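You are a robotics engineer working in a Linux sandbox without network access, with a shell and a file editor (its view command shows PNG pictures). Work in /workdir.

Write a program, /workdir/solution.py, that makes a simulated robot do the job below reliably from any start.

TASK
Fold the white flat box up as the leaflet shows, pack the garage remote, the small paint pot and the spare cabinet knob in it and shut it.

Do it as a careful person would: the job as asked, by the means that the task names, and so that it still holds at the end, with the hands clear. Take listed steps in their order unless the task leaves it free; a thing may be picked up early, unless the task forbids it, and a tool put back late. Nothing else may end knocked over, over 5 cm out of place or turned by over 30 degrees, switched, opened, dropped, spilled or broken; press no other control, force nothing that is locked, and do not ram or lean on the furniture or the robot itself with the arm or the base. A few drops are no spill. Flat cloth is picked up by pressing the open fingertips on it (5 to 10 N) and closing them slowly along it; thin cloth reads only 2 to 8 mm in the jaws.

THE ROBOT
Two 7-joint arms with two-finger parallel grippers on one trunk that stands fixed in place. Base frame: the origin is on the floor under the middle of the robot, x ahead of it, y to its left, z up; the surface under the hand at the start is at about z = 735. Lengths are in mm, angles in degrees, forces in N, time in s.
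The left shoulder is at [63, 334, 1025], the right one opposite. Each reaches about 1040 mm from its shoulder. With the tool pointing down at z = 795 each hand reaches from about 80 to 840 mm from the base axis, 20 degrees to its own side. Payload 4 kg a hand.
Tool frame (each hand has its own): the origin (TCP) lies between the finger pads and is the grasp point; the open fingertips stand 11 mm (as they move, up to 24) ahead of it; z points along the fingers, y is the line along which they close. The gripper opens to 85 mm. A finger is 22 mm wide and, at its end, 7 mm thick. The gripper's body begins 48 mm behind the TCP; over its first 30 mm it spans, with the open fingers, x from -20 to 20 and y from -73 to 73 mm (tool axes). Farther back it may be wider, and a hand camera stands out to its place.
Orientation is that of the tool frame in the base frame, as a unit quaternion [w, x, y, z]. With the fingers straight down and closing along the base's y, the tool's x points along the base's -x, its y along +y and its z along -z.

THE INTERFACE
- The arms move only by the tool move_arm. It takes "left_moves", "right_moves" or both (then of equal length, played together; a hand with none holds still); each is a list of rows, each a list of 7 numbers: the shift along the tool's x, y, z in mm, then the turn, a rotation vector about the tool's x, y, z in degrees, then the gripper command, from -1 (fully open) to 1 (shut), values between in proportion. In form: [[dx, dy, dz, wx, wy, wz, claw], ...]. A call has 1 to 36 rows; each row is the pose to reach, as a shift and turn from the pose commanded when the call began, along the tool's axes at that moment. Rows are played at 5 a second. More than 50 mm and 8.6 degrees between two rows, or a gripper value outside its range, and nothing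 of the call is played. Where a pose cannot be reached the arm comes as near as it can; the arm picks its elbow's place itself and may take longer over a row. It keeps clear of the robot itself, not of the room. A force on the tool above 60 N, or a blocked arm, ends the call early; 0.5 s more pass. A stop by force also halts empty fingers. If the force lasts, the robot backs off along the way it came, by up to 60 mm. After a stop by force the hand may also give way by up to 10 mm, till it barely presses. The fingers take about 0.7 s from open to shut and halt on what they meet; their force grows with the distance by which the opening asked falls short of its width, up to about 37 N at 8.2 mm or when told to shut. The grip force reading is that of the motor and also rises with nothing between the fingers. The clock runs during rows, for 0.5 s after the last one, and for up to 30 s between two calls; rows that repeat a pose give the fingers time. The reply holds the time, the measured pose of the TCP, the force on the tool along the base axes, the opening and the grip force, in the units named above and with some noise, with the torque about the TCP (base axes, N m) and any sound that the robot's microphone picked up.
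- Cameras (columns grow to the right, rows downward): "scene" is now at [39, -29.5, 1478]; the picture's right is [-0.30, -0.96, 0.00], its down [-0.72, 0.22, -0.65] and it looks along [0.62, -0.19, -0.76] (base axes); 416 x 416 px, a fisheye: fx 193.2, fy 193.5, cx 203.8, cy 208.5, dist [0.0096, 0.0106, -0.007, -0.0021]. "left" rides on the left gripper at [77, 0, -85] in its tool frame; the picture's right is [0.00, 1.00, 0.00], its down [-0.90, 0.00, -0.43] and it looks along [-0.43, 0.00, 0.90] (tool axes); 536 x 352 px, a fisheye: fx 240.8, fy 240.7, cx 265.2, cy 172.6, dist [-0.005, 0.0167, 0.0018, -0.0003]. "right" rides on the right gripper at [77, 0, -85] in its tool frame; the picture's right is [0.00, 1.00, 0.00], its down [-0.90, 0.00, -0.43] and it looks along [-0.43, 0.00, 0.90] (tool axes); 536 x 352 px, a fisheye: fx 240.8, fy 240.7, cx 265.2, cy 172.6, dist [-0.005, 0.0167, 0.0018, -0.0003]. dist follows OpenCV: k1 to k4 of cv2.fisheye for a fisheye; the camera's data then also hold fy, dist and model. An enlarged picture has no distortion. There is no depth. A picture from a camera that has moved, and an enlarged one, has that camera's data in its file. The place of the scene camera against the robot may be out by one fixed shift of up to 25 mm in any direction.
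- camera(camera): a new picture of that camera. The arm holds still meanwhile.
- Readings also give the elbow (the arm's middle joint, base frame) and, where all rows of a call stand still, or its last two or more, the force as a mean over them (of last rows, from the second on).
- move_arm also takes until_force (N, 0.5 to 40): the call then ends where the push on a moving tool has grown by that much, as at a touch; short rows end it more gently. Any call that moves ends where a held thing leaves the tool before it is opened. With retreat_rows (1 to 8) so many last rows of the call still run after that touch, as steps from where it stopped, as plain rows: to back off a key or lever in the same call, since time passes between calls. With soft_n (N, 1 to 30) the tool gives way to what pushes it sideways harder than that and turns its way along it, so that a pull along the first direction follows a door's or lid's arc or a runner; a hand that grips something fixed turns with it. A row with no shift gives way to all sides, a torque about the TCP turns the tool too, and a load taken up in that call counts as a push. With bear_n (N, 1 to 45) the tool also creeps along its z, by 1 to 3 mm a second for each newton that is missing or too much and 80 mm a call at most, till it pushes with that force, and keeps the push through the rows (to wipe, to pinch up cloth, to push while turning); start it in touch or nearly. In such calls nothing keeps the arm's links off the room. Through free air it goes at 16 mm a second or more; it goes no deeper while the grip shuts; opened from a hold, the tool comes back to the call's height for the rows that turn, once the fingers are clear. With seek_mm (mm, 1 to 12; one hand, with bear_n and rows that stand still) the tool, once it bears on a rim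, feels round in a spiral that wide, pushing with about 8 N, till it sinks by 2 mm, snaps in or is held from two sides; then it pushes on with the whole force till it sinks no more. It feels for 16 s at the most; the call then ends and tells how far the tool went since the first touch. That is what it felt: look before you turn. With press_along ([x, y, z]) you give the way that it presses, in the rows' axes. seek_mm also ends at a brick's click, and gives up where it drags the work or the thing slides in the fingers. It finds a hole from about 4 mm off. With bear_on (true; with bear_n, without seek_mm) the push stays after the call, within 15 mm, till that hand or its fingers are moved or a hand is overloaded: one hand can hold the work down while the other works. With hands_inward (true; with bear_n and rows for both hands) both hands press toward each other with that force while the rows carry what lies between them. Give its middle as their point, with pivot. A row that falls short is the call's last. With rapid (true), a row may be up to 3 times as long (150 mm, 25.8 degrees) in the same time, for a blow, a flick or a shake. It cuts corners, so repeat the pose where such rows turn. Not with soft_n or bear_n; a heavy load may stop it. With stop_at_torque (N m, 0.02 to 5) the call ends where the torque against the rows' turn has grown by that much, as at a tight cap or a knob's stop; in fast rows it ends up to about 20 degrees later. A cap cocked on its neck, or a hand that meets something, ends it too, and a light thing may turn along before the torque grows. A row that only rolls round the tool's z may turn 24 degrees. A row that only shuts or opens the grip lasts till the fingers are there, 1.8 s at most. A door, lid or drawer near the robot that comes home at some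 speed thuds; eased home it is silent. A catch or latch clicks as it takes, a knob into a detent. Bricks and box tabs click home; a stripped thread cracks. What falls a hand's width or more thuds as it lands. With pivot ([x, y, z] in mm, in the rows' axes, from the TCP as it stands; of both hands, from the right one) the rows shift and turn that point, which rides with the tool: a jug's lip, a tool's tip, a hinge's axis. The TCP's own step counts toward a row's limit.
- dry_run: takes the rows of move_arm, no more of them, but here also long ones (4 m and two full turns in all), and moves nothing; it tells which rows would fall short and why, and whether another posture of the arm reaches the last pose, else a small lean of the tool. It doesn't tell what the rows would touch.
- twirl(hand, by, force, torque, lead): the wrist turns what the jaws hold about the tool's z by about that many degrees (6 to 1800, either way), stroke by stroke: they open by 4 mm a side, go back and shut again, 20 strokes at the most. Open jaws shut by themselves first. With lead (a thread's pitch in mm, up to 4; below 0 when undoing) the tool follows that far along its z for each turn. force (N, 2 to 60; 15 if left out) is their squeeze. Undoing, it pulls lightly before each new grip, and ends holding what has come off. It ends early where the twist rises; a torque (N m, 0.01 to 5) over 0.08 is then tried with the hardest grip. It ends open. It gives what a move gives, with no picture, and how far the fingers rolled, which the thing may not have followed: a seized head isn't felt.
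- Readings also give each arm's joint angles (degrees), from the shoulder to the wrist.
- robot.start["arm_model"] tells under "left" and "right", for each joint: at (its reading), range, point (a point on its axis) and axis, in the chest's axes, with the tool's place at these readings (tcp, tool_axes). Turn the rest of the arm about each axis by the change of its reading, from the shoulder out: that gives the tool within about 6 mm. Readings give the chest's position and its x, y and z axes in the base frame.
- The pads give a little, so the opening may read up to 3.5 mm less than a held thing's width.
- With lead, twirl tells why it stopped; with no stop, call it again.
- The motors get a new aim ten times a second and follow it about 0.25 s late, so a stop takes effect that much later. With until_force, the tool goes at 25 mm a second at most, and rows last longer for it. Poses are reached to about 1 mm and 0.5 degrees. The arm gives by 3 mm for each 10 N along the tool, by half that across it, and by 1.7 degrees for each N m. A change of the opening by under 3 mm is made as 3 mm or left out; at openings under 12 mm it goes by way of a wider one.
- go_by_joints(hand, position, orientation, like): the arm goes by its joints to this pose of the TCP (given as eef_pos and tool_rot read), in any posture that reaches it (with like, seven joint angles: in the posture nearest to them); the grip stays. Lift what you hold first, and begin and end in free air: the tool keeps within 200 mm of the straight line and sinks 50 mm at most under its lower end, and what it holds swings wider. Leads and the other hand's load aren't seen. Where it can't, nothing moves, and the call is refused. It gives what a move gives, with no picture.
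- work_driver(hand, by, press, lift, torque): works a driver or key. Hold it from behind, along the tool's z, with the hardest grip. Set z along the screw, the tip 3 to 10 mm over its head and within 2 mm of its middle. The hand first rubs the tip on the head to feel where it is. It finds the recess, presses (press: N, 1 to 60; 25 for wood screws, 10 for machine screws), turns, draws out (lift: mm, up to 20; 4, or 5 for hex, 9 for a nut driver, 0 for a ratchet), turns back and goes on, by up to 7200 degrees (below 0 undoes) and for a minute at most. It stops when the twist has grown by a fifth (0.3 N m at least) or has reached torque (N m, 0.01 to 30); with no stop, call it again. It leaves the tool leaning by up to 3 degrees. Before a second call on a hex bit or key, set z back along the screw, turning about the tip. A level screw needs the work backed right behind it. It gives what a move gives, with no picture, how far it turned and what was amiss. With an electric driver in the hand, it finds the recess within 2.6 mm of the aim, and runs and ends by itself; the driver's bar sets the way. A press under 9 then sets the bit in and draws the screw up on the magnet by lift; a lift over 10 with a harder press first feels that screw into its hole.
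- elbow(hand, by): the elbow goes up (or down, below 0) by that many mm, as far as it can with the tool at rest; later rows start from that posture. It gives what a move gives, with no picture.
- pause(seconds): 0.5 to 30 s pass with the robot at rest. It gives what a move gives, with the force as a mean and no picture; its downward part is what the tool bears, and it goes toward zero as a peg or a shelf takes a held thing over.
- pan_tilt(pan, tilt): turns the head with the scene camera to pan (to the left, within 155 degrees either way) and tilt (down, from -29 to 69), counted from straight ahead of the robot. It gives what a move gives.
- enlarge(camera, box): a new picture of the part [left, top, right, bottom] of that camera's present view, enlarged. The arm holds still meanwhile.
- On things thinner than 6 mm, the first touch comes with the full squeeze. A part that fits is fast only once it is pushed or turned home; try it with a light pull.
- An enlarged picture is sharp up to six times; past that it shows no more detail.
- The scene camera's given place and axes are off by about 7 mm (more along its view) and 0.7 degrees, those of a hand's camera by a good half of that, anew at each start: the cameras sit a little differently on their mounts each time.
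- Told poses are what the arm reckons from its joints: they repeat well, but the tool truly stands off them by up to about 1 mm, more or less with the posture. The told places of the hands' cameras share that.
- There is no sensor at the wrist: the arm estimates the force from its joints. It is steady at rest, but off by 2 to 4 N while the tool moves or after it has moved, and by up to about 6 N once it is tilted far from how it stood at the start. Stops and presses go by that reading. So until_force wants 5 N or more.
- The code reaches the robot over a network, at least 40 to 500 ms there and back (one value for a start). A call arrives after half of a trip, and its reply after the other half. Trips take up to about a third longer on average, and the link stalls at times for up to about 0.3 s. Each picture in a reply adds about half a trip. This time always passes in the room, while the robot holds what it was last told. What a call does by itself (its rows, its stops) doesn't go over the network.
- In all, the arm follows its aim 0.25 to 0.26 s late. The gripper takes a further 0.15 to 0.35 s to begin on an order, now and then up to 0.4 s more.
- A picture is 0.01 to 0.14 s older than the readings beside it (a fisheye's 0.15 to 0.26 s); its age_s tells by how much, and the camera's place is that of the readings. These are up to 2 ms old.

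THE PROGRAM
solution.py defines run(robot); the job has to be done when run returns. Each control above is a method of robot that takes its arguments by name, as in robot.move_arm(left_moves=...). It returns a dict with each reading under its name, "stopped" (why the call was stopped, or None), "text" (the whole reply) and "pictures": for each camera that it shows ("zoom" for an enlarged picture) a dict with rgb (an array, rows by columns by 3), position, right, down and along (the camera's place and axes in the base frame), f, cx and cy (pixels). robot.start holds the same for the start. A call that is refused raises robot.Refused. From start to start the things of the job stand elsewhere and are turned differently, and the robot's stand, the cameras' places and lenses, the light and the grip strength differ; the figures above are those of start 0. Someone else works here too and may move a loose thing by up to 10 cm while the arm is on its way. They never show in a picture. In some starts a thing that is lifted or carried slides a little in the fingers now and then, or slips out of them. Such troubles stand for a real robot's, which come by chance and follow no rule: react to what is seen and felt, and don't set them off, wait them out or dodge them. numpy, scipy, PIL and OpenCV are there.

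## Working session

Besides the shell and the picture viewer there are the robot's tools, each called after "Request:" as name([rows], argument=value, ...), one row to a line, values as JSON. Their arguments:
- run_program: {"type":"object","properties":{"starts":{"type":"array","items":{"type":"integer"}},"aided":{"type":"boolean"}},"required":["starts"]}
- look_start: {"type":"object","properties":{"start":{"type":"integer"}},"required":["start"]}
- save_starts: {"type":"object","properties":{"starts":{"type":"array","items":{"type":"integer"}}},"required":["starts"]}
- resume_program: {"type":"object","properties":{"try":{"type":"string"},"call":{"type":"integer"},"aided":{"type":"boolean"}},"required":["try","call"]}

Start 0 reads:
t: 0.0
left_eef_pos: [481.0, 415.6, 998.8]
left_tool_rot: [0.0, 0.0, 1.0, 0.0]
left_contact_force: [0.0, 0.0, 0.0]
left_wrist_torque: [0.0, 0.0, 0.0]
left_finger_gap: 85.2
left_grip_force: 0.0
left_joint angles: [34.1, 31.8, 72.6, 93.9, -31.0, 77.6, -137.0]
left_elbow: [252.9, 211.0, 1379.0]
right_eef_pos: [374.6, -35.0, 1069.2]
right_tool_rot: [0.0, 0.0, 1.0, 0.0]
right_contact_force: [0.0, 0.0, 0.0]
right_wrist_torque: [0.0, 0.0, 0.0]
right_finger_gap: 85.2
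right_grip_force: 0.0
right_joint angles: [38.0, 17.0, -6.9, 82.1, 2.0, 81.1, 135.1]
right_elbow: [159.0, -259.0, 1428.1]
chest position: [0.0, 0.1, 1024.9]
chest axes: [[1.0, 0.0, 0.0], [0.0, 1.0, 0.0], [0.0, 0.0, 1.0]]
head pan, tilt: [-17.2, 49.2]
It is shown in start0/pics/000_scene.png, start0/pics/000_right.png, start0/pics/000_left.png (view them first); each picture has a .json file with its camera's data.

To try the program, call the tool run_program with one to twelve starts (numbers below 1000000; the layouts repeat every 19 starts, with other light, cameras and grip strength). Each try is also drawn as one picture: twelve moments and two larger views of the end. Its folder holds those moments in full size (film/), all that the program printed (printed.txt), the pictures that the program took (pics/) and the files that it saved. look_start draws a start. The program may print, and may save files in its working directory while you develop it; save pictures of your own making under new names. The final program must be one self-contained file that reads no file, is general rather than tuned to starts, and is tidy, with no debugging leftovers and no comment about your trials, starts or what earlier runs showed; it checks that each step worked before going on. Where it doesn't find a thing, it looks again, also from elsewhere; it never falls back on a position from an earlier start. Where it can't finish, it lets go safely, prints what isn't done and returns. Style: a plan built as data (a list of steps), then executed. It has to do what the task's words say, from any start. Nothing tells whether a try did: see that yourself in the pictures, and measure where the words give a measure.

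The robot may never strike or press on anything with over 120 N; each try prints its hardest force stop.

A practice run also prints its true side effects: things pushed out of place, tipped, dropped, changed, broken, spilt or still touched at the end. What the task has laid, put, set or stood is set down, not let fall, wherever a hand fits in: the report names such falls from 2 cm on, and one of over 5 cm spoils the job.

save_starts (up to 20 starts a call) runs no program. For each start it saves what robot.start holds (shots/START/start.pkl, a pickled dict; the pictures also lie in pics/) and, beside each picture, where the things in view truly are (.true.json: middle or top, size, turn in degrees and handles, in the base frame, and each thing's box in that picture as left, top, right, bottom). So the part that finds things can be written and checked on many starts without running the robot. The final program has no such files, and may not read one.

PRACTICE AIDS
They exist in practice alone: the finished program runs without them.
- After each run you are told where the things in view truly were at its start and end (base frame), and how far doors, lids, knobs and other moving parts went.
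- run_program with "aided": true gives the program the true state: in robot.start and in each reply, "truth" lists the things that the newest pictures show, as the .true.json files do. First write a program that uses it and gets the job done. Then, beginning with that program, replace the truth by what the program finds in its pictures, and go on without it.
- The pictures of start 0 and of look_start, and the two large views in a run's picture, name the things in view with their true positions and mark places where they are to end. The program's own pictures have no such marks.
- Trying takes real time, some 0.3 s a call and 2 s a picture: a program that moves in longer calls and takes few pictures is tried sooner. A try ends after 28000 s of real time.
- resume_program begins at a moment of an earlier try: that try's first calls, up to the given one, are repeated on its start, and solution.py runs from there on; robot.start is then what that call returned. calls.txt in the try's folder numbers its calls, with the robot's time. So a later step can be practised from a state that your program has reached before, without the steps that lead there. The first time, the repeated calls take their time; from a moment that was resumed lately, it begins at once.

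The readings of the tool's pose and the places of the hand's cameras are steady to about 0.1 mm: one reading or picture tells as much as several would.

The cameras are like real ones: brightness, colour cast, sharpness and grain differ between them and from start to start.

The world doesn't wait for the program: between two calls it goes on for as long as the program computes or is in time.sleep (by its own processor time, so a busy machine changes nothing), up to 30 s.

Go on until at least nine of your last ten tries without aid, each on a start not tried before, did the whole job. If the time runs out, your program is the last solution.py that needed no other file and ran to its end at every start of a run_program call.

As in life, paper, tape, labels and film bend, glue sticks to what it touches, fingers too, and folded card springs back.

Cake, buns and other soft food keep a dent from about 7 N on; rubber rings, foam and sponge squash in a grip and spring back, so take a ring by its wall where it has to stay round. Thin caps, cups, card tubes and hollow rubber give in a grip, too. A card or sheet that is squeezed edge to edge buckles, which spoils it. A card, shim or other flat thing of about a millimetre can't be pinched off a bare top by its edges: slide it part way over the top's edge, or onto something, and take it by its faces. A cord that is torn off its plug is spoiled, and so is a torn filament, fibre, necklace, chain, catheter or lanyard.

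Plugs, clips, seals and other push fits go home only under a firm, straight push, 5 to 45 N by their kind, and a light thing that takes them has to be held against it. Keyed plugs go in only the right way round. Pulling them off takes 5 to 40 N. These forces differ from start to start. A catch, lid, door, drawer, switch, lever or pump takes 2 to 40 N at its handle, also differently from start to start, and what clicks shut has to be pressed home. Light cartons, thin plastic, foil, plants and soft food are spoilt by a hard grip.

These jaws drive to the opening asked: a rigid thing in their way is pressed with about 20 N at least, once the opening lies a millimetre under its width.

```bash
cd /workdir && ls -laR . | head -50 && cat start0/pics/*.json | head -100; nproc; free -g; python3 -V
```

```text
.:
total 16
drwxr-xr-x  4 agent agent 4096 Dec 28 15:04 .
drwxr-xr-x 22 root  root  4096 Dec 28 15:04 ..
drwxr-xr-x  2 agent agent 4096 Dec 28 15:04 pics
drwxr-xr-x  3 agent agent 4096 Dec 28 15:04 start0

./pics:
total 8
drwxr-xr-x 2 agent agent 4096 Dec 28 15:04 .
drwxr-xr-x 4 agent agent 4096 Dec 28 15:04 ..

./start0:
total 12
drwxr-xr-x 3 agent agent 4096 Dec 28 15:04 .
drwxr-xr-x 4 agent agent 4096 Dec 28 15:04 ..
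drwxr-xr-x 2 agent agent 4096 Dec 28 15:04 pics

./start0/pics:
total 840
drwxr-xr-x 2 agent agent   4096 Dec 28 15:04 .
drwxr-xr-x 3 agent agent   4096 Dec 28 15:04 ..
-rw-r--r-- 1 agent agent    268 Jan  1  1970 000_left.json
-rw-r--r-- 1 agent agent 259491 Jan  1  1970 000_left.png
-rw-r--r-- 1 agent agent    270 Jan  1  1970 000_right.json
-rw-r--r-- 1 agent agent 306474 Jan  1  1970 000_right.png
-rw-r--r-- 1 agent agent    271 Jan  1  1970 000_scene.json
-rw-r--r-- 1 agent agent 269199 Jan  1  1970 000_scene.png
{"position": [404.5, 415.2, 1082.5], "right": [-0.0003, 1.0, 0.001], "down": [0.9025, -0.0002, 0.4306], "along": [0.4306, 0.001, -0.9025], "f": 240.8, "cx": 265.2, "cy": 172.6, "fy": 240.7, "dist": [-0.005, 0.0167, 0.0018, -0.0003], "model": "fisheye", "age_s": 0.162}{"position": [298.1, -36.0, 1153.2], "right": [-0.0004, 1.0, 0.0011], "down": [0.9028, -0.0001, 0.4301], "along": [0.4301, 0.0011, -0.9028], "f": 240.8, "cx": 265.2, "cy": 172.6, "fy": 240.7, "dist": [-0.005, 0.0167, 0.0018, -0.0003], "model": "fisheye", "age_s": 0.213}{"position": [39.0, -29.5, 1478.0], "right": [-0.2962, -0.9551, 0.0], "down": [-0.7228, 0.2241, -0.6538], "along": [0.6244, -0.1936, -0.7567], "f": 193.2, "cx": 203.8, "cy": 208.5, "fy": 193.5, "dist": [0.0096, 0.0106, -0.007, -0.0021], "model": "fisheye", "age_s": 0.22}2
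               total        used        free      shared  buff/cache   available
Mem:               3           0           3           0           0           3
Swap:              0           0           0
Python 3.13.15
```

View /workdir/start0/pics/000_scene.png

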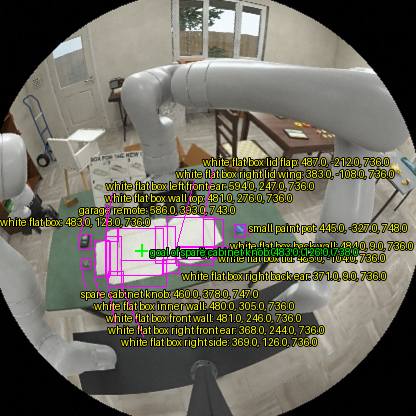

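View /workdir/start0/pics/000_right.png

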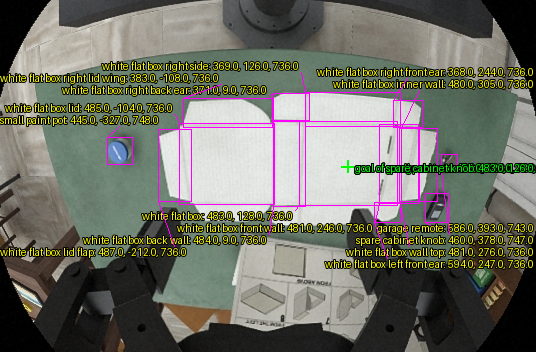

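View /workdir/start0/pics/000_left.png

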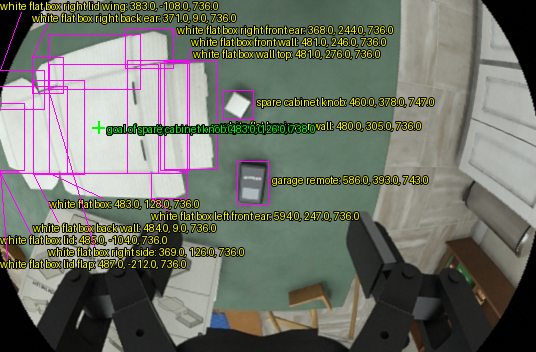

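Request:
save_starts(starts=[0,1,2,3,4,5,6,7,8,9,10,11,12,13,14,15,16,17,18])

```text
shots/0: start.pkl, pics/000_scene.true.json, pics/000_right.true.json, pics/000_left.true.json
shots/1: start.pkl, pics/000_scene.true.json, pics/000_right.true.json, pics/000_left.true.json
shots/2: start.pkl, pics/000_scene.true.json, pics/000_right.true.json, pics/000_left.true.json
shots/3: start.pkl, pics/000_scene.true.json, pics/000_right.true.json, pics/000_left.true.json
shots/4: start.pkl, pics/000_scene.true.json, pics/000_right.true.json, pics/000_left.true.json
shots/5: start.pkl, pics/000_scene.true.json, pics/000_right.true.json, pics/000_left.true.json
shots/6: start.pkl, pics/000_scene.true.json, pics/000_right.true.json, pics/000_left.true.json
shots/7: start.pkl, pics/000_scene.true.json, pics/000_right.true.json, pics/000_left.true.json
shots/8: start.pkl, pics/000_scene.true.json, pics/000_right.true.json, pics/000_left.true.json
shots/9: start.pkl, pics/000_scene.true.json, pics/000_right.true.json, pics/000_left.true.json
shots/10: start.pkl, pics/000_scene.true.json, pics/000_right.true.json, pics/000_left.true.json
shots/11: start.pkl, pics/000_scene.true.json, pics/000_right.true.json, pics/000_left.true.json
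shots/12: start.pkl, pics/000_scene.true.json, pics/000_right.true.json, pics/000_left.true.json
shots/13: start.pkl, pics/000_scene.true.json, pics/000_right.true.json, pics/000_left.true.json
shots/14: start.pkl, pics/000_scene.true.json, pics/000_right.true.json, pics/000_left.true.json
shots/15: start.pkl, pics/000_scene.true.json, pics/000_right.true.json, pics/000_left.true.json
shots/16: start.pkl, pics/000_scene.true.json, pics/000_right.true.json, pics/000_left.true.json
shots/17: start.pkl, pics/000_scene.true.json, pics/000_right.true.json, pics/000_left.true.json
shots/18: start.pkl, pics/000_scene.true.json, pics/000_right.true.json, pics/000_left.true.json
```

```bash
cd /workdir && ls -R shots/0 && cat shots/0/pics/000_right.true.json && python3 -c "
import pickle
d=pickle.load(open('shots/0/start.pkl','rb'))
for k,v in d.items():
    if k=='pictures':
        for c,p in v.items(): print(c,{a:(b if a!='rgb' else b.shape) for a,b in p.items()})
    else: print(k,repr(v))
"; pip list 2>/dev/null
```

```text
shots/0:
pics
start.pkl

shots/0/pics:
000_left.json
000_left.png
000_left.true.json
000_right.json
000_right.png
000_right.true.json
000_scene.json
000_scene.png
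000_scene.true.json
{"time_s": 0.0, "things": [{"name": "white flat box", "centre": [483.0, 128.0, 736.0], "size": [173.0, 183.0, 3.0], "yaw": -179.0, "tilt": 0, "foot_top_z": [735.0, 738.0], "box": [299, 121, 397, 205]}, {"name": "garage remote", "centre": [586.0, 393.0, 743.0], "size": [42.0, 70.0, 17.0], "yaw": -97.0, "tilt": 0, "foot_top_z": [735.0, 752.0], "box": [425, 193, 448, 222]}, {"name": "white flat box inside", "top": [483.0, 126.0, 738.0], "size": [146.0, 146.0], "yaw": -179.0}, {"name": "small paint pot", "centre": [445.0, -327.0, 748.0], "size": [48.0, 47.0, 26.0], "yaw": 23.0, "tilt": 0, "foot_top_z": [735.0, 761.0], "box": [107, 137, 132, 164]}, {"name": "spare cabinet knob", "centre": [460.0, 378.0, 747.0], "size": [30.0, 30.0, 25.0], "yaw": -33.0, "tilt": 0, "foot_top_z": [735.0, 760.0], "box": [441, 154, 457, 171]}, {"name": "white flat box inner wall", "centre": [480.0, 305.0, 736.0], "handles": [[480.0, 323.0, 736.0]], "moves": "turns", "axis": [1.0, 0.01, 0.0], "pivot": [481.0, 279.0, 736.0], "now": -0.0, "shut_open": [90.0, 0.0], "box": [401, 128, 437, 201]}, {"name": "white flat box wall top", "centre": [481.0, 276.0, 736.0], "moves": "turns", "axis": [1.0, 0.01, 0.0], "pivot": [481.0, 272.0, 736.0], "now": -0.0, "shut_open": [90.0, 0.0], "box": [399, 128, 419, 201]}, {"name": "white flat box front wall", "centre": [481.0, 246.0, 736.0], "moves": "turns", "axis": [1.0, 0.01, 0.0], "pivot": [482.0, 219.0, 736.0], "now": -0.0, "shut_open": [90.0, 0.0], "box": [379, 124, 418, 203]}, {"name": "white flat box left front ear", "centre": [594.0, 247.0, 736.0], "handles": [[583.0, 269.0, 736.0]], "moves": "turns", "axis": [1.0, 0.01, 0.0], "pivot": [595.0, 217.0, 736.0], "now": -0.0, "shut_open": [90.0, 0.0], "box": [374, 202, 400, 222]}, {"name": "white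 flat box right front ear", "centre": [368.0, 244.0, 736.0], "handles": [[372.0, 267.0, 736.0]], "moves": "turns", "axis": [1.0, 0.01, 0.0], "pivot": [368.0, 214.0, 736.0], "now": -0.0, "shut_open": [90.0, 0.0], "box": [393, 100, 422, 127]}, {"name": "white flat box right back ear", "centre": [371.0, 9.0, 736.0], "handles": [[376.0, -14.0, 736.0]], "moves": "turns", "axis": [-1.0, -0.01, 0.0], "pivot": [370.0, 38.0, 736.0], "now": 0.0, "shut_open": [90.0, 0.0], "box": [273, 93, 309, 120]}, {"name": "white flat box right lid wing", "centre": [383.0, -108.0, 736.0], "handles": [[367.0, -121.0, 736.0]], "moves": "turns", "axis": [-0.01, 1.0, 0.0], "pivot": [403.0, -105.0, 736.0], "now": 0.0, "shut_open": [90.0, 0.0], "box": [183, 98, 272, 127]}, {"name": "white flat box back wall", "centre": [484.0, 9.0, 736.0], "moves": "turns", "axis": [-1.0, -0.01, 0.0], "pivot": [484.0, 36.0, 736.0], "now": -0.0, "shut_open": [90.0, 0.0], "box": [273, 121, 305, 206]}, {"name": "white flat box lid", "centre": [485.0, -104.0, 736.0], "moves": "turns", "axis": [-1.0, -0.01, 0.0], "pivot": [484.0, -17.0, 736.0], "now": 0.0, "shut_open": [90.0, 0.0], "box": [179, 123, 274, 204]}, {"name": "white flat box right side", "centre": [369.0, 126.0, 736.0], "moves": "turns", "axis": [-0.01, 1.0, 0.0], "pivot": [396.0, 127.0, 736.0], "now": 0.0, "shut_open": [90.0, 0.0], "box": [305, 92, 400, 126]}, {"name": "white flat box lid flap", "centre": [487.0, -212.0, 736.0], "handles": [[487.0, -227.0, 736.0]], "moves": "turns", "axis": [-1.0, -0.01, 0.0], "pivot": [486.0, -190.0, 736.0], "now": 0.0, "shut_open": [90.0, 0.0], "box": [158, 129, 191, 201]}]}stopped None
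text 't: 0.0\nleft_eef_pos: [481.0, 415.6, 998.8]\nleft_tool_rot: [0.0, 0.0, 1.0, 0.0]\nleft_contact_force: [0.0, 0.0, 0.0]\nleft_wrist_torque: [0.0, 0.0, 0.0]\nleft_finger_gap: 85.2\nleft_grip_force: 0.0\nleft_joint angles: [34.1, 31.8, 72.6, 93.9, -31.0, 77.6, -137.0]\nleft_elbow: [252.9, 211.0, 1379.0]\nright_eef_pos: [374.6, -35.0, 1069.2]\nright_tool_rot: [0.0, 0.0, 1.0, 0.0]\nright_contact_force: [0.0, 0.0, 0.0]\nright_wrist_torque: [0.0, 0.0, 0.0]\nright_finger_gap: 85.2\nright_grip_force: 0.0\nright_joint angles: [38.0, 17.0, -6.9, 82.1, 2.0, 81.1, 135.1]\nright_elbow: [159.0, -259.0, 1428.1]\nchest position: [0.0, 0.1, 1024.9]\nchest axes: [[1.0, 0.0, 0.0], [0.0, 1.0, 0.0], [0.0, 0.0, 1.0]]\nhead pan, tilt: [-17.2, 49.2]'
t 0.0
left_eef_pos [481.0, 415.6, 998.8]
left_tool_rot [0.0, 0.0, 1.0, 0.0]
left_contact_force [0.0, 0.0, 0.0]
left_wrist_torque [0.0, 0.0, 0.0]
left_finger_gap 85.2
left_grip_force 0.0
left_joint angles [34.1, 31.8, 72.6, 93.9, -31.0, 77.6, -137.0]
left_elbow [252.9, 211.0, 1379.0]
right_eef_pos [374.6, -35.0, 1069.2]
right_tool_rot [0.0, 0.0, 1.0, 0.0]
right_contact_force [0.0, 0.0, 0.0]
right_wrist_torque [0.0, 0.0, 0.0]
right_finger_gap 85.2
right_grip_force 0.0
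right_joint angles [38.0, 17.0, -6.9, 82.1, 2.0, 81.1, 135.1]
right_elbow [159.0, -259.0, 1428.1]
chest position [0.0, 0.1, 1024.9]
chest axes [[1.0, 0.0, 0.0], [0.0, 1.0, 0.0], [0.0, 0.0, 1.0]]
head pan, tilt [-17.2, 49.2]
scene {'position': array([  39. ,  -29.5, 1478. ]), 'right': array([-0.2962, -0.9551,  0.    ]), 'down': array([-0.7228,  0.2241, -0.6538]), 'along': array([ 0.6244, -0.1936, -0.7567]), 'f': 193.2, 'cx': 203.8, 'cy': 208.5, 'fy': 193.5, 'dist': array([ 0.0096,  0.0106, -0.007 , -0.0021]), 'model': 'fisheye', 'age_s': 0.22, 'rgb': (416, 416, 3)}
right {'position': array([ 298.1,  -36. , 1153.2]), 'right': array([-4.0e-04,  1.0e+00,  1.1e-03]), 'down': array([ 9.028e-01, -1.000e-04,  4.301e-01]), 'along': array([ 0.4301,  0.0011, -0.9028]), 'f': 240.8, 'cx': 265.2, 'cy': 172.6, 'fy': 240.7, 'dist': array([-0.005 ,  0.0167,  0.0018, -0.0003]), 'model': 'fisheye', 'age_s': 0.213, 'rgb': (352, 536, 3)}
left {'position': array([ 404.5,  415.2, 1082.5]), 'right': array([-3.e-04,  1.e+00,  1.e-03]), 'down': array([ 9.025e-01, -2.000e-04,  4.306e-01]), 'along': array([ 0.4306,  0.001 , -0.9025]), 'f': 240.8, 'cx': 265.2, 'cy': 172.6, 'fy': 240.7, 'dist': array([-0.005 ,  0.0167,  0.0018, -0.0003]), 'model': 'fisheye', 'age_s': 0.162, 'rgb': (352, 536, 3)}
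arm_model {'left': {'at': [34.14, 31.8, 72.63, 93.94, -31.0, 77.56, -136.99], 'range': [[-175.0, 175.0], [-126.0, 126.0], [-175.0, 175.0], [2.0, 145.0], [-175.0, 175.0], [-117.0, 117.0], [-175.0, 175.0]], 'point': [[60.0, 330.0, -128.4], [63.0, 334.4, 0.0], [158.3, 277.5, 178.8], [253.3, 210.8, 354.4], [405.3, 345.2, 306.3], [481.1, 415.7, 283.5], [481.2, 415.6, 116.1]], 'axis': [[0.0, 0.0, -1.0], [0.5612, 0.8277, 0.0], [0.4361, -0.2957, 0.8499], [-0.5039, 0.7023, 0.5029], [0.7139, 0.6663, -0.2153], [-0.6823, 0.7311, 0.0], [0.0002, 0.0001, -1.0]], 'slides': [False, False, False, False, False, False, False], 'tcp': [481.2, 415.6, -26.0], 'tool_axes': [[-1.0, -0.0003, -0.0002], [-0.0003, 1.0, 0.0001], [0.0002, 0.0001, -1.0]]}, 'right': {'at': [38.04, 16.95, -6.85, 82.12, 2.01, 81.07, 135.1], 'range': [[-175.0, 175.0], [-126.0, 126.0], [-175.0, 175.0], [2.0, 145.0], [-175.0, 175.0], [-117.0, 117.0], [-175.0, 175.0]], 'point': [[60.0, -330.0, -128.4], [63.3, -334.2, 0.0], [115.5, -301.5, 201.2], [159.4, -259.1, 402.7], [300.7, -109.2, 370.5], [374.7, -35.2, 354.0], [374.5, -35.1, 186.6]], 'axis': [[0.0, 0.0, 1.0], [-0.6162, 0.7876, 0.0], [-0.2296, -0.1797, -0.9566], [-0.7017, 0.7116, 0.0348], [-0.6996, -0.6974, 0.1556], [-0.706, 0.7082, 0.0002], [0.0004, 0.0001, 1.0]], 'slides': [False, False, False, False, False, False, False], 'tcp': [374.4, -35.1, 44.5], 'tool_axes': [[-1.0, -0.0002, 0.0004], [-0.0002, 1.0, -0.0001], [-0.0004, -0.0001, -1.0]]}}
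```

```bash
cd /workdir && python3 - <<'E'
import json,pickle,numpy as np
for s in range(19):
    T={}
    for c in ['scene','left','right']:
        for t in json.load(open(f'shots/{s}/pics/000_{c}.true.json'))['things']: T[t['name']]=t
    d=pickle.load(open(f'shots/{s}/start.pkl','rb'))
    print('---',s,d['left_eef_pos'],d['right_eef_pos'],d['head pan, tilt'],d['chest position'])
    for n,t in T.items():
        if 'moves' not in t: print('  ',n,t.get('centre',t.get('top')),t['size'],t['yaw'],t.get('foot_top_z'))
E
python3 -c "
import cv2,scipy,numpy,PIL;print(cv2.__version__,scipy.__version__,numpy.__version__)
import importlib
for m in ['mujoco','matplotlib','sklearn','torch','skimage','numba']:
    try: importlib.import_module(m);print(m,'ok')
    except Exception as e: print(m,'no')
"; which gcc g++ cc
```

```text
--- 0 [481.0, 415.6, 998.8] [374.6, -35.0, 1069.2] [-17.2, 49.2] [0.0, 0.1, 1024.9]
   white flat box [483.0, 128.0, 736.0] [173.0, 183.0, 3.0] -179.0 [735.0, 738.0]
   garage remote [586.0, 393.0, 743.0] [42.0, 70.0, 17.0] -97.0 [735.0, 752.0]
   white flat box inside [483.0, 126.0, 738.0] [146.0, 146.0] -179.0 None
   small paint pot [445.0, -327.0, 748.0] [48.0, 47.0, 26.0] 23.0 [735.0, 761.0]
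   spare cabinet knob [460.0, 378.0, 747.0] [30.0, 30.0, 25.0] -33.0 [735.0, 760.0]
--- 1 [523.4, 344.3, 1021.9] [530.6, -117.1, 1025.4] [33.9, 68.8] [-0.0, -0.1, 1024.9]
   white flat box [480.0, 101.0, 736.0] [173.0, 183.0, 3.0] 180.0 [735.0, 738.0]
   garage remote [434.0, 436.0, 743.0] [42.0, 70.0, 17.0] 62.0 [735.0, 752.0]
   white flat box inside [480.0, 100.0, 738.0] [146.0, 146.0] 180.0 None
   small paint pot [645.0, -282.0, 748.0] [48.0, 47.0, 26.0] -21.0 [735.0, 761.0]
   spare cabinet knob [735.0, 321.0, 747.0] [30.0, 30.0, 25.0] -79.0 [735.0, 760.0]
   leaflet [775.0, 23.0, 868.0] [420.0, 193.0, 265.0] -107.0 [735.0, 1000.0]
--- 2 [472.8, 506.0, 1005.7] [376.1, -3.4, 1051.8] [1.3, 58.6] [0.1, -0.1, 1024.7]
   white flat box [501.0, 171.0, 736.0] [173.0, 183.0, 3.0] -179.0 [735.0, 738.0]
   garage remote [578.0, 465.0, 743.0] [42.0, 70.0, 17.0] -71.0 [735.0, 752.0]
   white flat box inside [501.0, 170.0, 738.0] [146.0, 146.0] -179.0 None
   small paint pot [629.0, -362.0, 748.0] [48.0, 47.0, 26.0] -104.0 [735.0, 761.0]
   spare cabinet knob [403.0, 423.0, 747.0] [30.0, 30.0, 25.0] -55.0 [735.0, 760.0]
--- 3 [514.0, 549.6, 979.1] [376.2, -3.7, 976.7] [7.7, 35.6] [-0.1, -0.0, 1024.9]
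   white flat box [480.0, 173.0, 736.0] [173.0, 183.0, 3.0] 153.0 [735.0, 738.0]
   garage remote [391.0, 456.0, 743.0] [42.0, 70.0, 17.0] -10.0 [735.0, 752.0]
   white flat box inside [479.0, 171.0, 738.0] [146.0, 146.0] 153.0 None
   small paint pot [536.0, -186.0, 748.0] [48.0, 47.0, 26.0] -127.0 [735.0, 761.0]
   spare cabinet knob [458.0, 462.0, 747.0] [30.0, 30.0, 25.0] -18.0 [735.0, 760.0]
--- 4 [517.9, 165.7, 1020.9] [426.6, -172.1, 1073.7] [-12.0, 56.5] [0.0, -0.1, 1024.7]
   white flat box [477.0, -38.0, 736.0] [173.0, 183.0, 3.0] -161.0 [735.0, 738.0]
   garage remote [453.0, 250.0, 743.0] [42.0, 70.0, 17.0] -145.0 [735.0, 752.0]
   white flat box inside [477.0, -39.0, 738.0] [146.0, 146.0] -161.0 None
   small paint pot [641.0, -450.0, 748.0] [48.0, 47.0, 26.0] -123.0 [735.0, 761.0]
   spare cabinet knob [583.0, 241.0, 747.0] [30.0, 30.0, 25.0] -40.0 [735.0, 760.0]
   leaflet [790.0, 28.0, 868.0] [420.0, 193.0, 265.0] -92.0 [735.0, 1000.0]
--- 5 [485.7, 243.8, 1044.2] [480.8, -254.0, 1035.4] [6.2, 35.4] [-0.0, 0.0, 1024.9]
   white flat box [504.0, -5.0, 736.0] [173.0, 183.0, 3.0] 174.0 [735.0, 738.0]
   garage remote [589.0, 295.0, 743.0] [42.0, 70.0, 17.0] -117.0 [735.0, 752.0]
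   white flat box inside [504.0, -7.0, 738.0] [146.0, 146.0] 174.0 None
   small paint pot [399.0, -454.0, 748.0] [48.0, 47.0, 26.0] 104.0 [735.0, 761.0]
   spare cabinet knob [671.0, 170.0, 747.0] [30.0, 30.0, 25.0] -155.0 [735.0, 760.0]
--- 6 [472.6, 267.4, 1021.8] [372.9, -48.5, 1028.2] [0.6, 45.5] [-0.1, -0.0, 1024.6]
   white flat box [519.0, 78.0, 736.0] [173.0, 183.0, 3.0] -161.0 [735.0, 738.0]
   garage remote [670.0, 353.0, 743.0] [42.0, 70.0, 17.0] 82.0 [735.0, 752.0]
   white flat box inside [520.0, 76.0, 738.0] [146.0, 146.0] -161.0 None
   small paint pot [738.0, -352.0, 748.0] [48.0, 47.0, 26.0] 32.0 [735.0, 761.0]
   spare cabinet knob [406.0, 397.0, 747.0] [30.0, 30.0, 25.0] 124.0 [735.0, 760.0]
--- 7 [532.8, 531.5, 996.0] [454.1, -74.1, 1046.7] [25.4, 61.8] [-0.1, -0.0, 1024.7]
   white flat box [441.0, 190.0, 736.0] [173.0, 183.0, 3.0] -148.0 [735.0, 738.0]
   garage remote [533.0, 434.0, 743.0] [42.0, 70.0, 17.0] -67.0 [735.0, 752.0]
   white flat box inside [442.0, 189.0, 738.0] [146.0, 146.0] -148.0 None
   small paint pot [634.0, -267.0, 748.0] [48.0, 47.0, 26.0] 169.0 [735.0, 761.0]
   spare cabinet knob [621.0, 348.0, 747.0] [30.0, 30.0, 25.0] -132.0 [735.0, 760.0]
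--- 8 [490.2, 390.2, 1050.6] [375.7, 16.5, 1057.9] [8.8, 54.2] [0.0, -0.1, 1024.9]
   white flat box [453.0, 175.0, 736.0] [173.0, 183.0, 3.0] -178.0 [735.0, 738.0]
   garage remote [496.0, 519.0, 743.0] [42.0, 70.0, 17.0] -176.0 [735.0, 752.0]
   white flat box inside [453.0, 173.0, 738.0] [146.0, 146.0] -178.0 None
   small paint pot [572.0, -372.0, 748.0] [48.0, 47.0, 26.0] 128.0 [735.0, 761.0]
   spare cabinet knob [592.0, 506.0, 747.0] [30.0, 30.0, 25.0] -6.0 [735.0, 760.0]
--- 9 [566.9, 508.8, 987.2] [375.6, -19.9, 1031.3] [-2.8, 34.4] [0.0, -0.1, 1025.0]
   white flat box [468.0, 171.0, 736.0] [173.0, 183.0, 3.0] 179.0 [735.0, 738.0]
   garage remote [356.0, 446.0, 743.0] [42.0, 70.0, 17.0] -102.0 [735.0, 752.0]
   white flat box inside [468.0, 169.0, 738.0] [146.0, 146.0] 179.0 None
   small paint pot [720.0, -228.0, 748.0] [48.0, 47.0, 26.0] -48.0 [735.0, 761.0]
   spare cabinet knob [533.0, 563.0, 747.0] [30.0, 30.0, 25.0] 33.0 [735.0, 760.0]
--- 10 [501.8, 376.0, 988.5] [372.9, -51.8, 1034.7] [0.2, 44.0] [-0.0, 0.0, 1024.9]
   white flat box [437.0, 45.0, 736.0] [173.0, 183.0, 3.0] 170.0 [735.0, 738.0]
   garage remote [383.0, 394.0, 743.0] [42.0, 70.0, 17.0] 15.0 [735.0, 752.0]
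   white flat box inside [437.0, 43.0, 738.0] [146.0, 146.0] 170.0 None
   small paint pot [572.0, -260.0, 748.0] [48.0, 47.0, 26.0] 11.0 [735.0, 761.0]
   spare cabinet knob [286.0, 189.0, 747.0] [30.0, 30.0, 25.0] -82.0 [735.0, 760.0]
--- 11 [457.0, 294.6, 1054.3] [527.2, -131.8, 1020.1] [-20.0, 48.5] [0.0, -0.0, 1024.8]
   white flat box [382.0, 68.0, 736.0] [173.0, 183.0, 3.0] -175.0 [735.0, 738.0]
   garage remote [650.0, 413.0, 743.0] [42.0, 70.0, 17.0] -136.0 [735.0, 752.0]
   white flat box inside [382.0, 67.0, 738.0] [146.0, 146.0] -175.0 None
   small paint pot [493.0, -424.0, 748.0] [48.0, 47.0, 26.0] -170.0 [735.0, 761.0]
   spare cabinet knob [532.0, 368.0, 747.0] [30.0, 30.0, 25.0] -172.0 [735.0, 760.0]
--- 12 [501.8, 483.0, 974.9] [455.6, -62.8, 1000.7] [-19.7, 61.4] [-0.1, -0.0, 1024.9]
   white flat box [433.0, 183.0, 736.0] [173.0, 183.0, 3.0] 171.0 [735.0, 738.0]
   garage remote [495.0, 456.0, 743.0] [42.0, 70.0, 17.0] 0.0 [735.0, 752.0]
   white flat box inside [433.0, 182.0, 738.0] [146.0, 146.0] 171.0 None
   small paint pot [520.0, -408.0, 748.0] [48.0, 47.0, 26.0] 108.0 [735.0, 761.0]
   spare cabinet knob [584.0, 455.0, 747.0] [30.0, 30.0, 25.0] -11.0 [735.0, 760.0]
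--- 13 [518.2, 306.5, 987.8] [452.4, -82.3, 1053.6] [17.8, 38.4] [0.0, 0.1, 1024.9]
   white flat box [458.0, 96.0, 736.0] [173.0, 183.0, 3.0] -160.0 [735.0, 738.0]
   garage remote [659.0, 288.0, 743.0] [42.0, 70.0, 17.0] -144.0 [735.0, 752.0]
   white flat box inside [458.0, 94.0, 738.0] [146.0, 146.0] -160.0 None
   small paint pot [560.0, -407.0, 748.0] [48.0, 47.0, 26.0] 110.0 [735.0, 761.0]
   spare cabinet knob [543.0, 373.0, 747.0] [30.0, 30.0, 25.0] 60.0 [735.0, 760.0]
--- 14 [513.8, 358.9, 990.0] [518.0, -164.6, 1033.6] [-26.2, 68.8] [0.2, -0.0, 1025.0]
   white flat box [481.0, 73.0, 736.0] [173.0, 183.0, 3.0] 159.0 [735.0, 738.0]
   garage remote [438.0, 339.0, 743.0] [42.0, 70.0, 17.0] 28.0 [735.0, 752.0]
   white flat box inside [481.0, 71.0, 738.0] [146.0, 146.0] 159.0 None
   small paint pot [449.0, -503.0, 748.0] [48.0, 47.0, 26.0] -78.0 [735.0, 761.0]
   spare cabinet knob [602.0, 314.0, 747.0] [30.0, 30.0, 25.0] 7.0 [735.0, 760.0]
--- 15 [477.3, 261.5, 1041.4] [515.5, -171.5, 995.8] [-13.5, 54.6] [0.1, -0.1, 1025.0]
   white flat box [585.0, 58.0, 736.0] [173.0, 183.0, 3.0] 164.0 [735.0, 738.0]
   garage remote [617.0, 343.0, 743.0] [42.0, 70.0, 17.0] -84.0 [735.0, 752.0]
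   white flat box inside [585.0, 57.0, 738.0] [146.0, 146.0] 164.0 None
   small paint pot [762.0, -371.0, 748.0] [48.0, 47.0, 26.0] -43.0 [735.0, 761.0]
   spare cabinet knob [479.0, 293.0, 747.0] [30.0, 30.0, 25.0] -118.0 [735.0, 760.0]
--- 16 [533.2, 395.4, 1010.4] [537.1, -80.3, 1003.4] [16.5, 61.0] [0.0, 0.0, 1024.9]
   white flat box [500.0, 71.0, 736.0] [173.0, 183.0, 3.0] -157.0 [735.0, 738.0]
   garage remote [417.0, 379.0, 743.0] [42.0, 70.0, 17.0] -51.0 [735.0, 752.0]
   white flat box inside [500.0, 70.0, 738.0] [146.0, 146.0] -157.0 None
   small paint pot [539.0, -398.0, 748.0] [48.0, 47.0, 26.0] -84.0 [735.0, 761.0]
   spare cabinet knob [551.0, 333.0, 747.0] [30.0, 30.0, 25.0] 60.0 [735.0, 760.0]
--- 17 [513.6, 328.4, 1045.5] [527.4, -130.6, 1007.7] [-25.0, 68.8] [-0.1, -0.1, 1024.7]
   white flat box [440.0, -1.0, 736.0] [173.0, 183.0, 3.0] 148.0 [735.0, 738.0]
   garage remote [622.0, 358.0, 743.0] [42.0, 70.0, 17.0] 147.0 [735.0, 752.0]
   white flat box inside [439.0, -3.0, 738.0] [146.0, 146.0] 148.0 None
   small paint pot [435.0, -384.0, 748.0] [48.0, 47.0, 26.0] 41.0 [735.0, 761.0]
   spare cabinet knob [394.0, 300.0, 747.0] [30.0, 30.0, 25.0] 84.0 [735.0, 760.0]
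   leaflet [732.0, -84.0, 868.0] [420.0, 193.0, 265.0] -90.0 [735.0, 1000.0]
--- 18 [452.0, 301.9, 1067.7] [514.1, -177.0, 1001.6] [7.3, 39.1] [-0.1, -0.0, 1024.8]
   white flat box [452.0, 52.0, 736.0] [173.0, 183.0, 3.0] 162.0 [735.0, 738.0]
   garage remote [633.0, 207.0, 743.0] [42.0, 70.0, 17.0] 167.0 [735.0, 752.0]
   white flat box inside [452.0, 51.0, 738.0] [146.0, 146.0] 162.0 None
   small paint pot [598.0, -380.0, 748.0] [48.0, 47.0, 26.0] -122.0 [735.0, 761.0]
   spare cabinet knob [539.0, 378.0, 747.0] [30.0, 30.0, 25.0] 25.0 [735.0, 760.0]
   leaflet [753.0, -82.0, 868.0] [420.0, 193.0, 265.0] -82.0 [735.0, 1000.0]
4.12.0 1.16.1 2.3.5
mujoco ok
matplotlib no
sklearn no
torch no
skimage no
numba nowhich: no gcc in (/usr/local/sbin:/usr/local/bin:/usr/sbin:/usr/bin:/sbin:/bin)
which: no g++ in (/usr/local/sbin:/usr/local/bin:/usr/sbin:/usr/bin:/sbin:/bin)
which: no cc in (/usr/local/sbin:/usr/local/bin:/usr/sbin:/usr/bin:/sbin:/bin)
```

```bash
cd /workdir && mkdir -p v && python3 - <<'E'
from PIL import Image
for c,(w,h),n in [('scene',(416,416),5),('right',(536,352),4),('left',(536,352),4)]:
    M=Image.new('RGB',(w*n,h*((19+n-1)//n)))
    for s in range(19):
        M.paste(Image.open(f'shots/{s}/pics/000_{c}.png'),(w*(s%n),h*(s//n)))
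    M.save(f'v/all_{c}.png')
E
```

```text
(no output)
```

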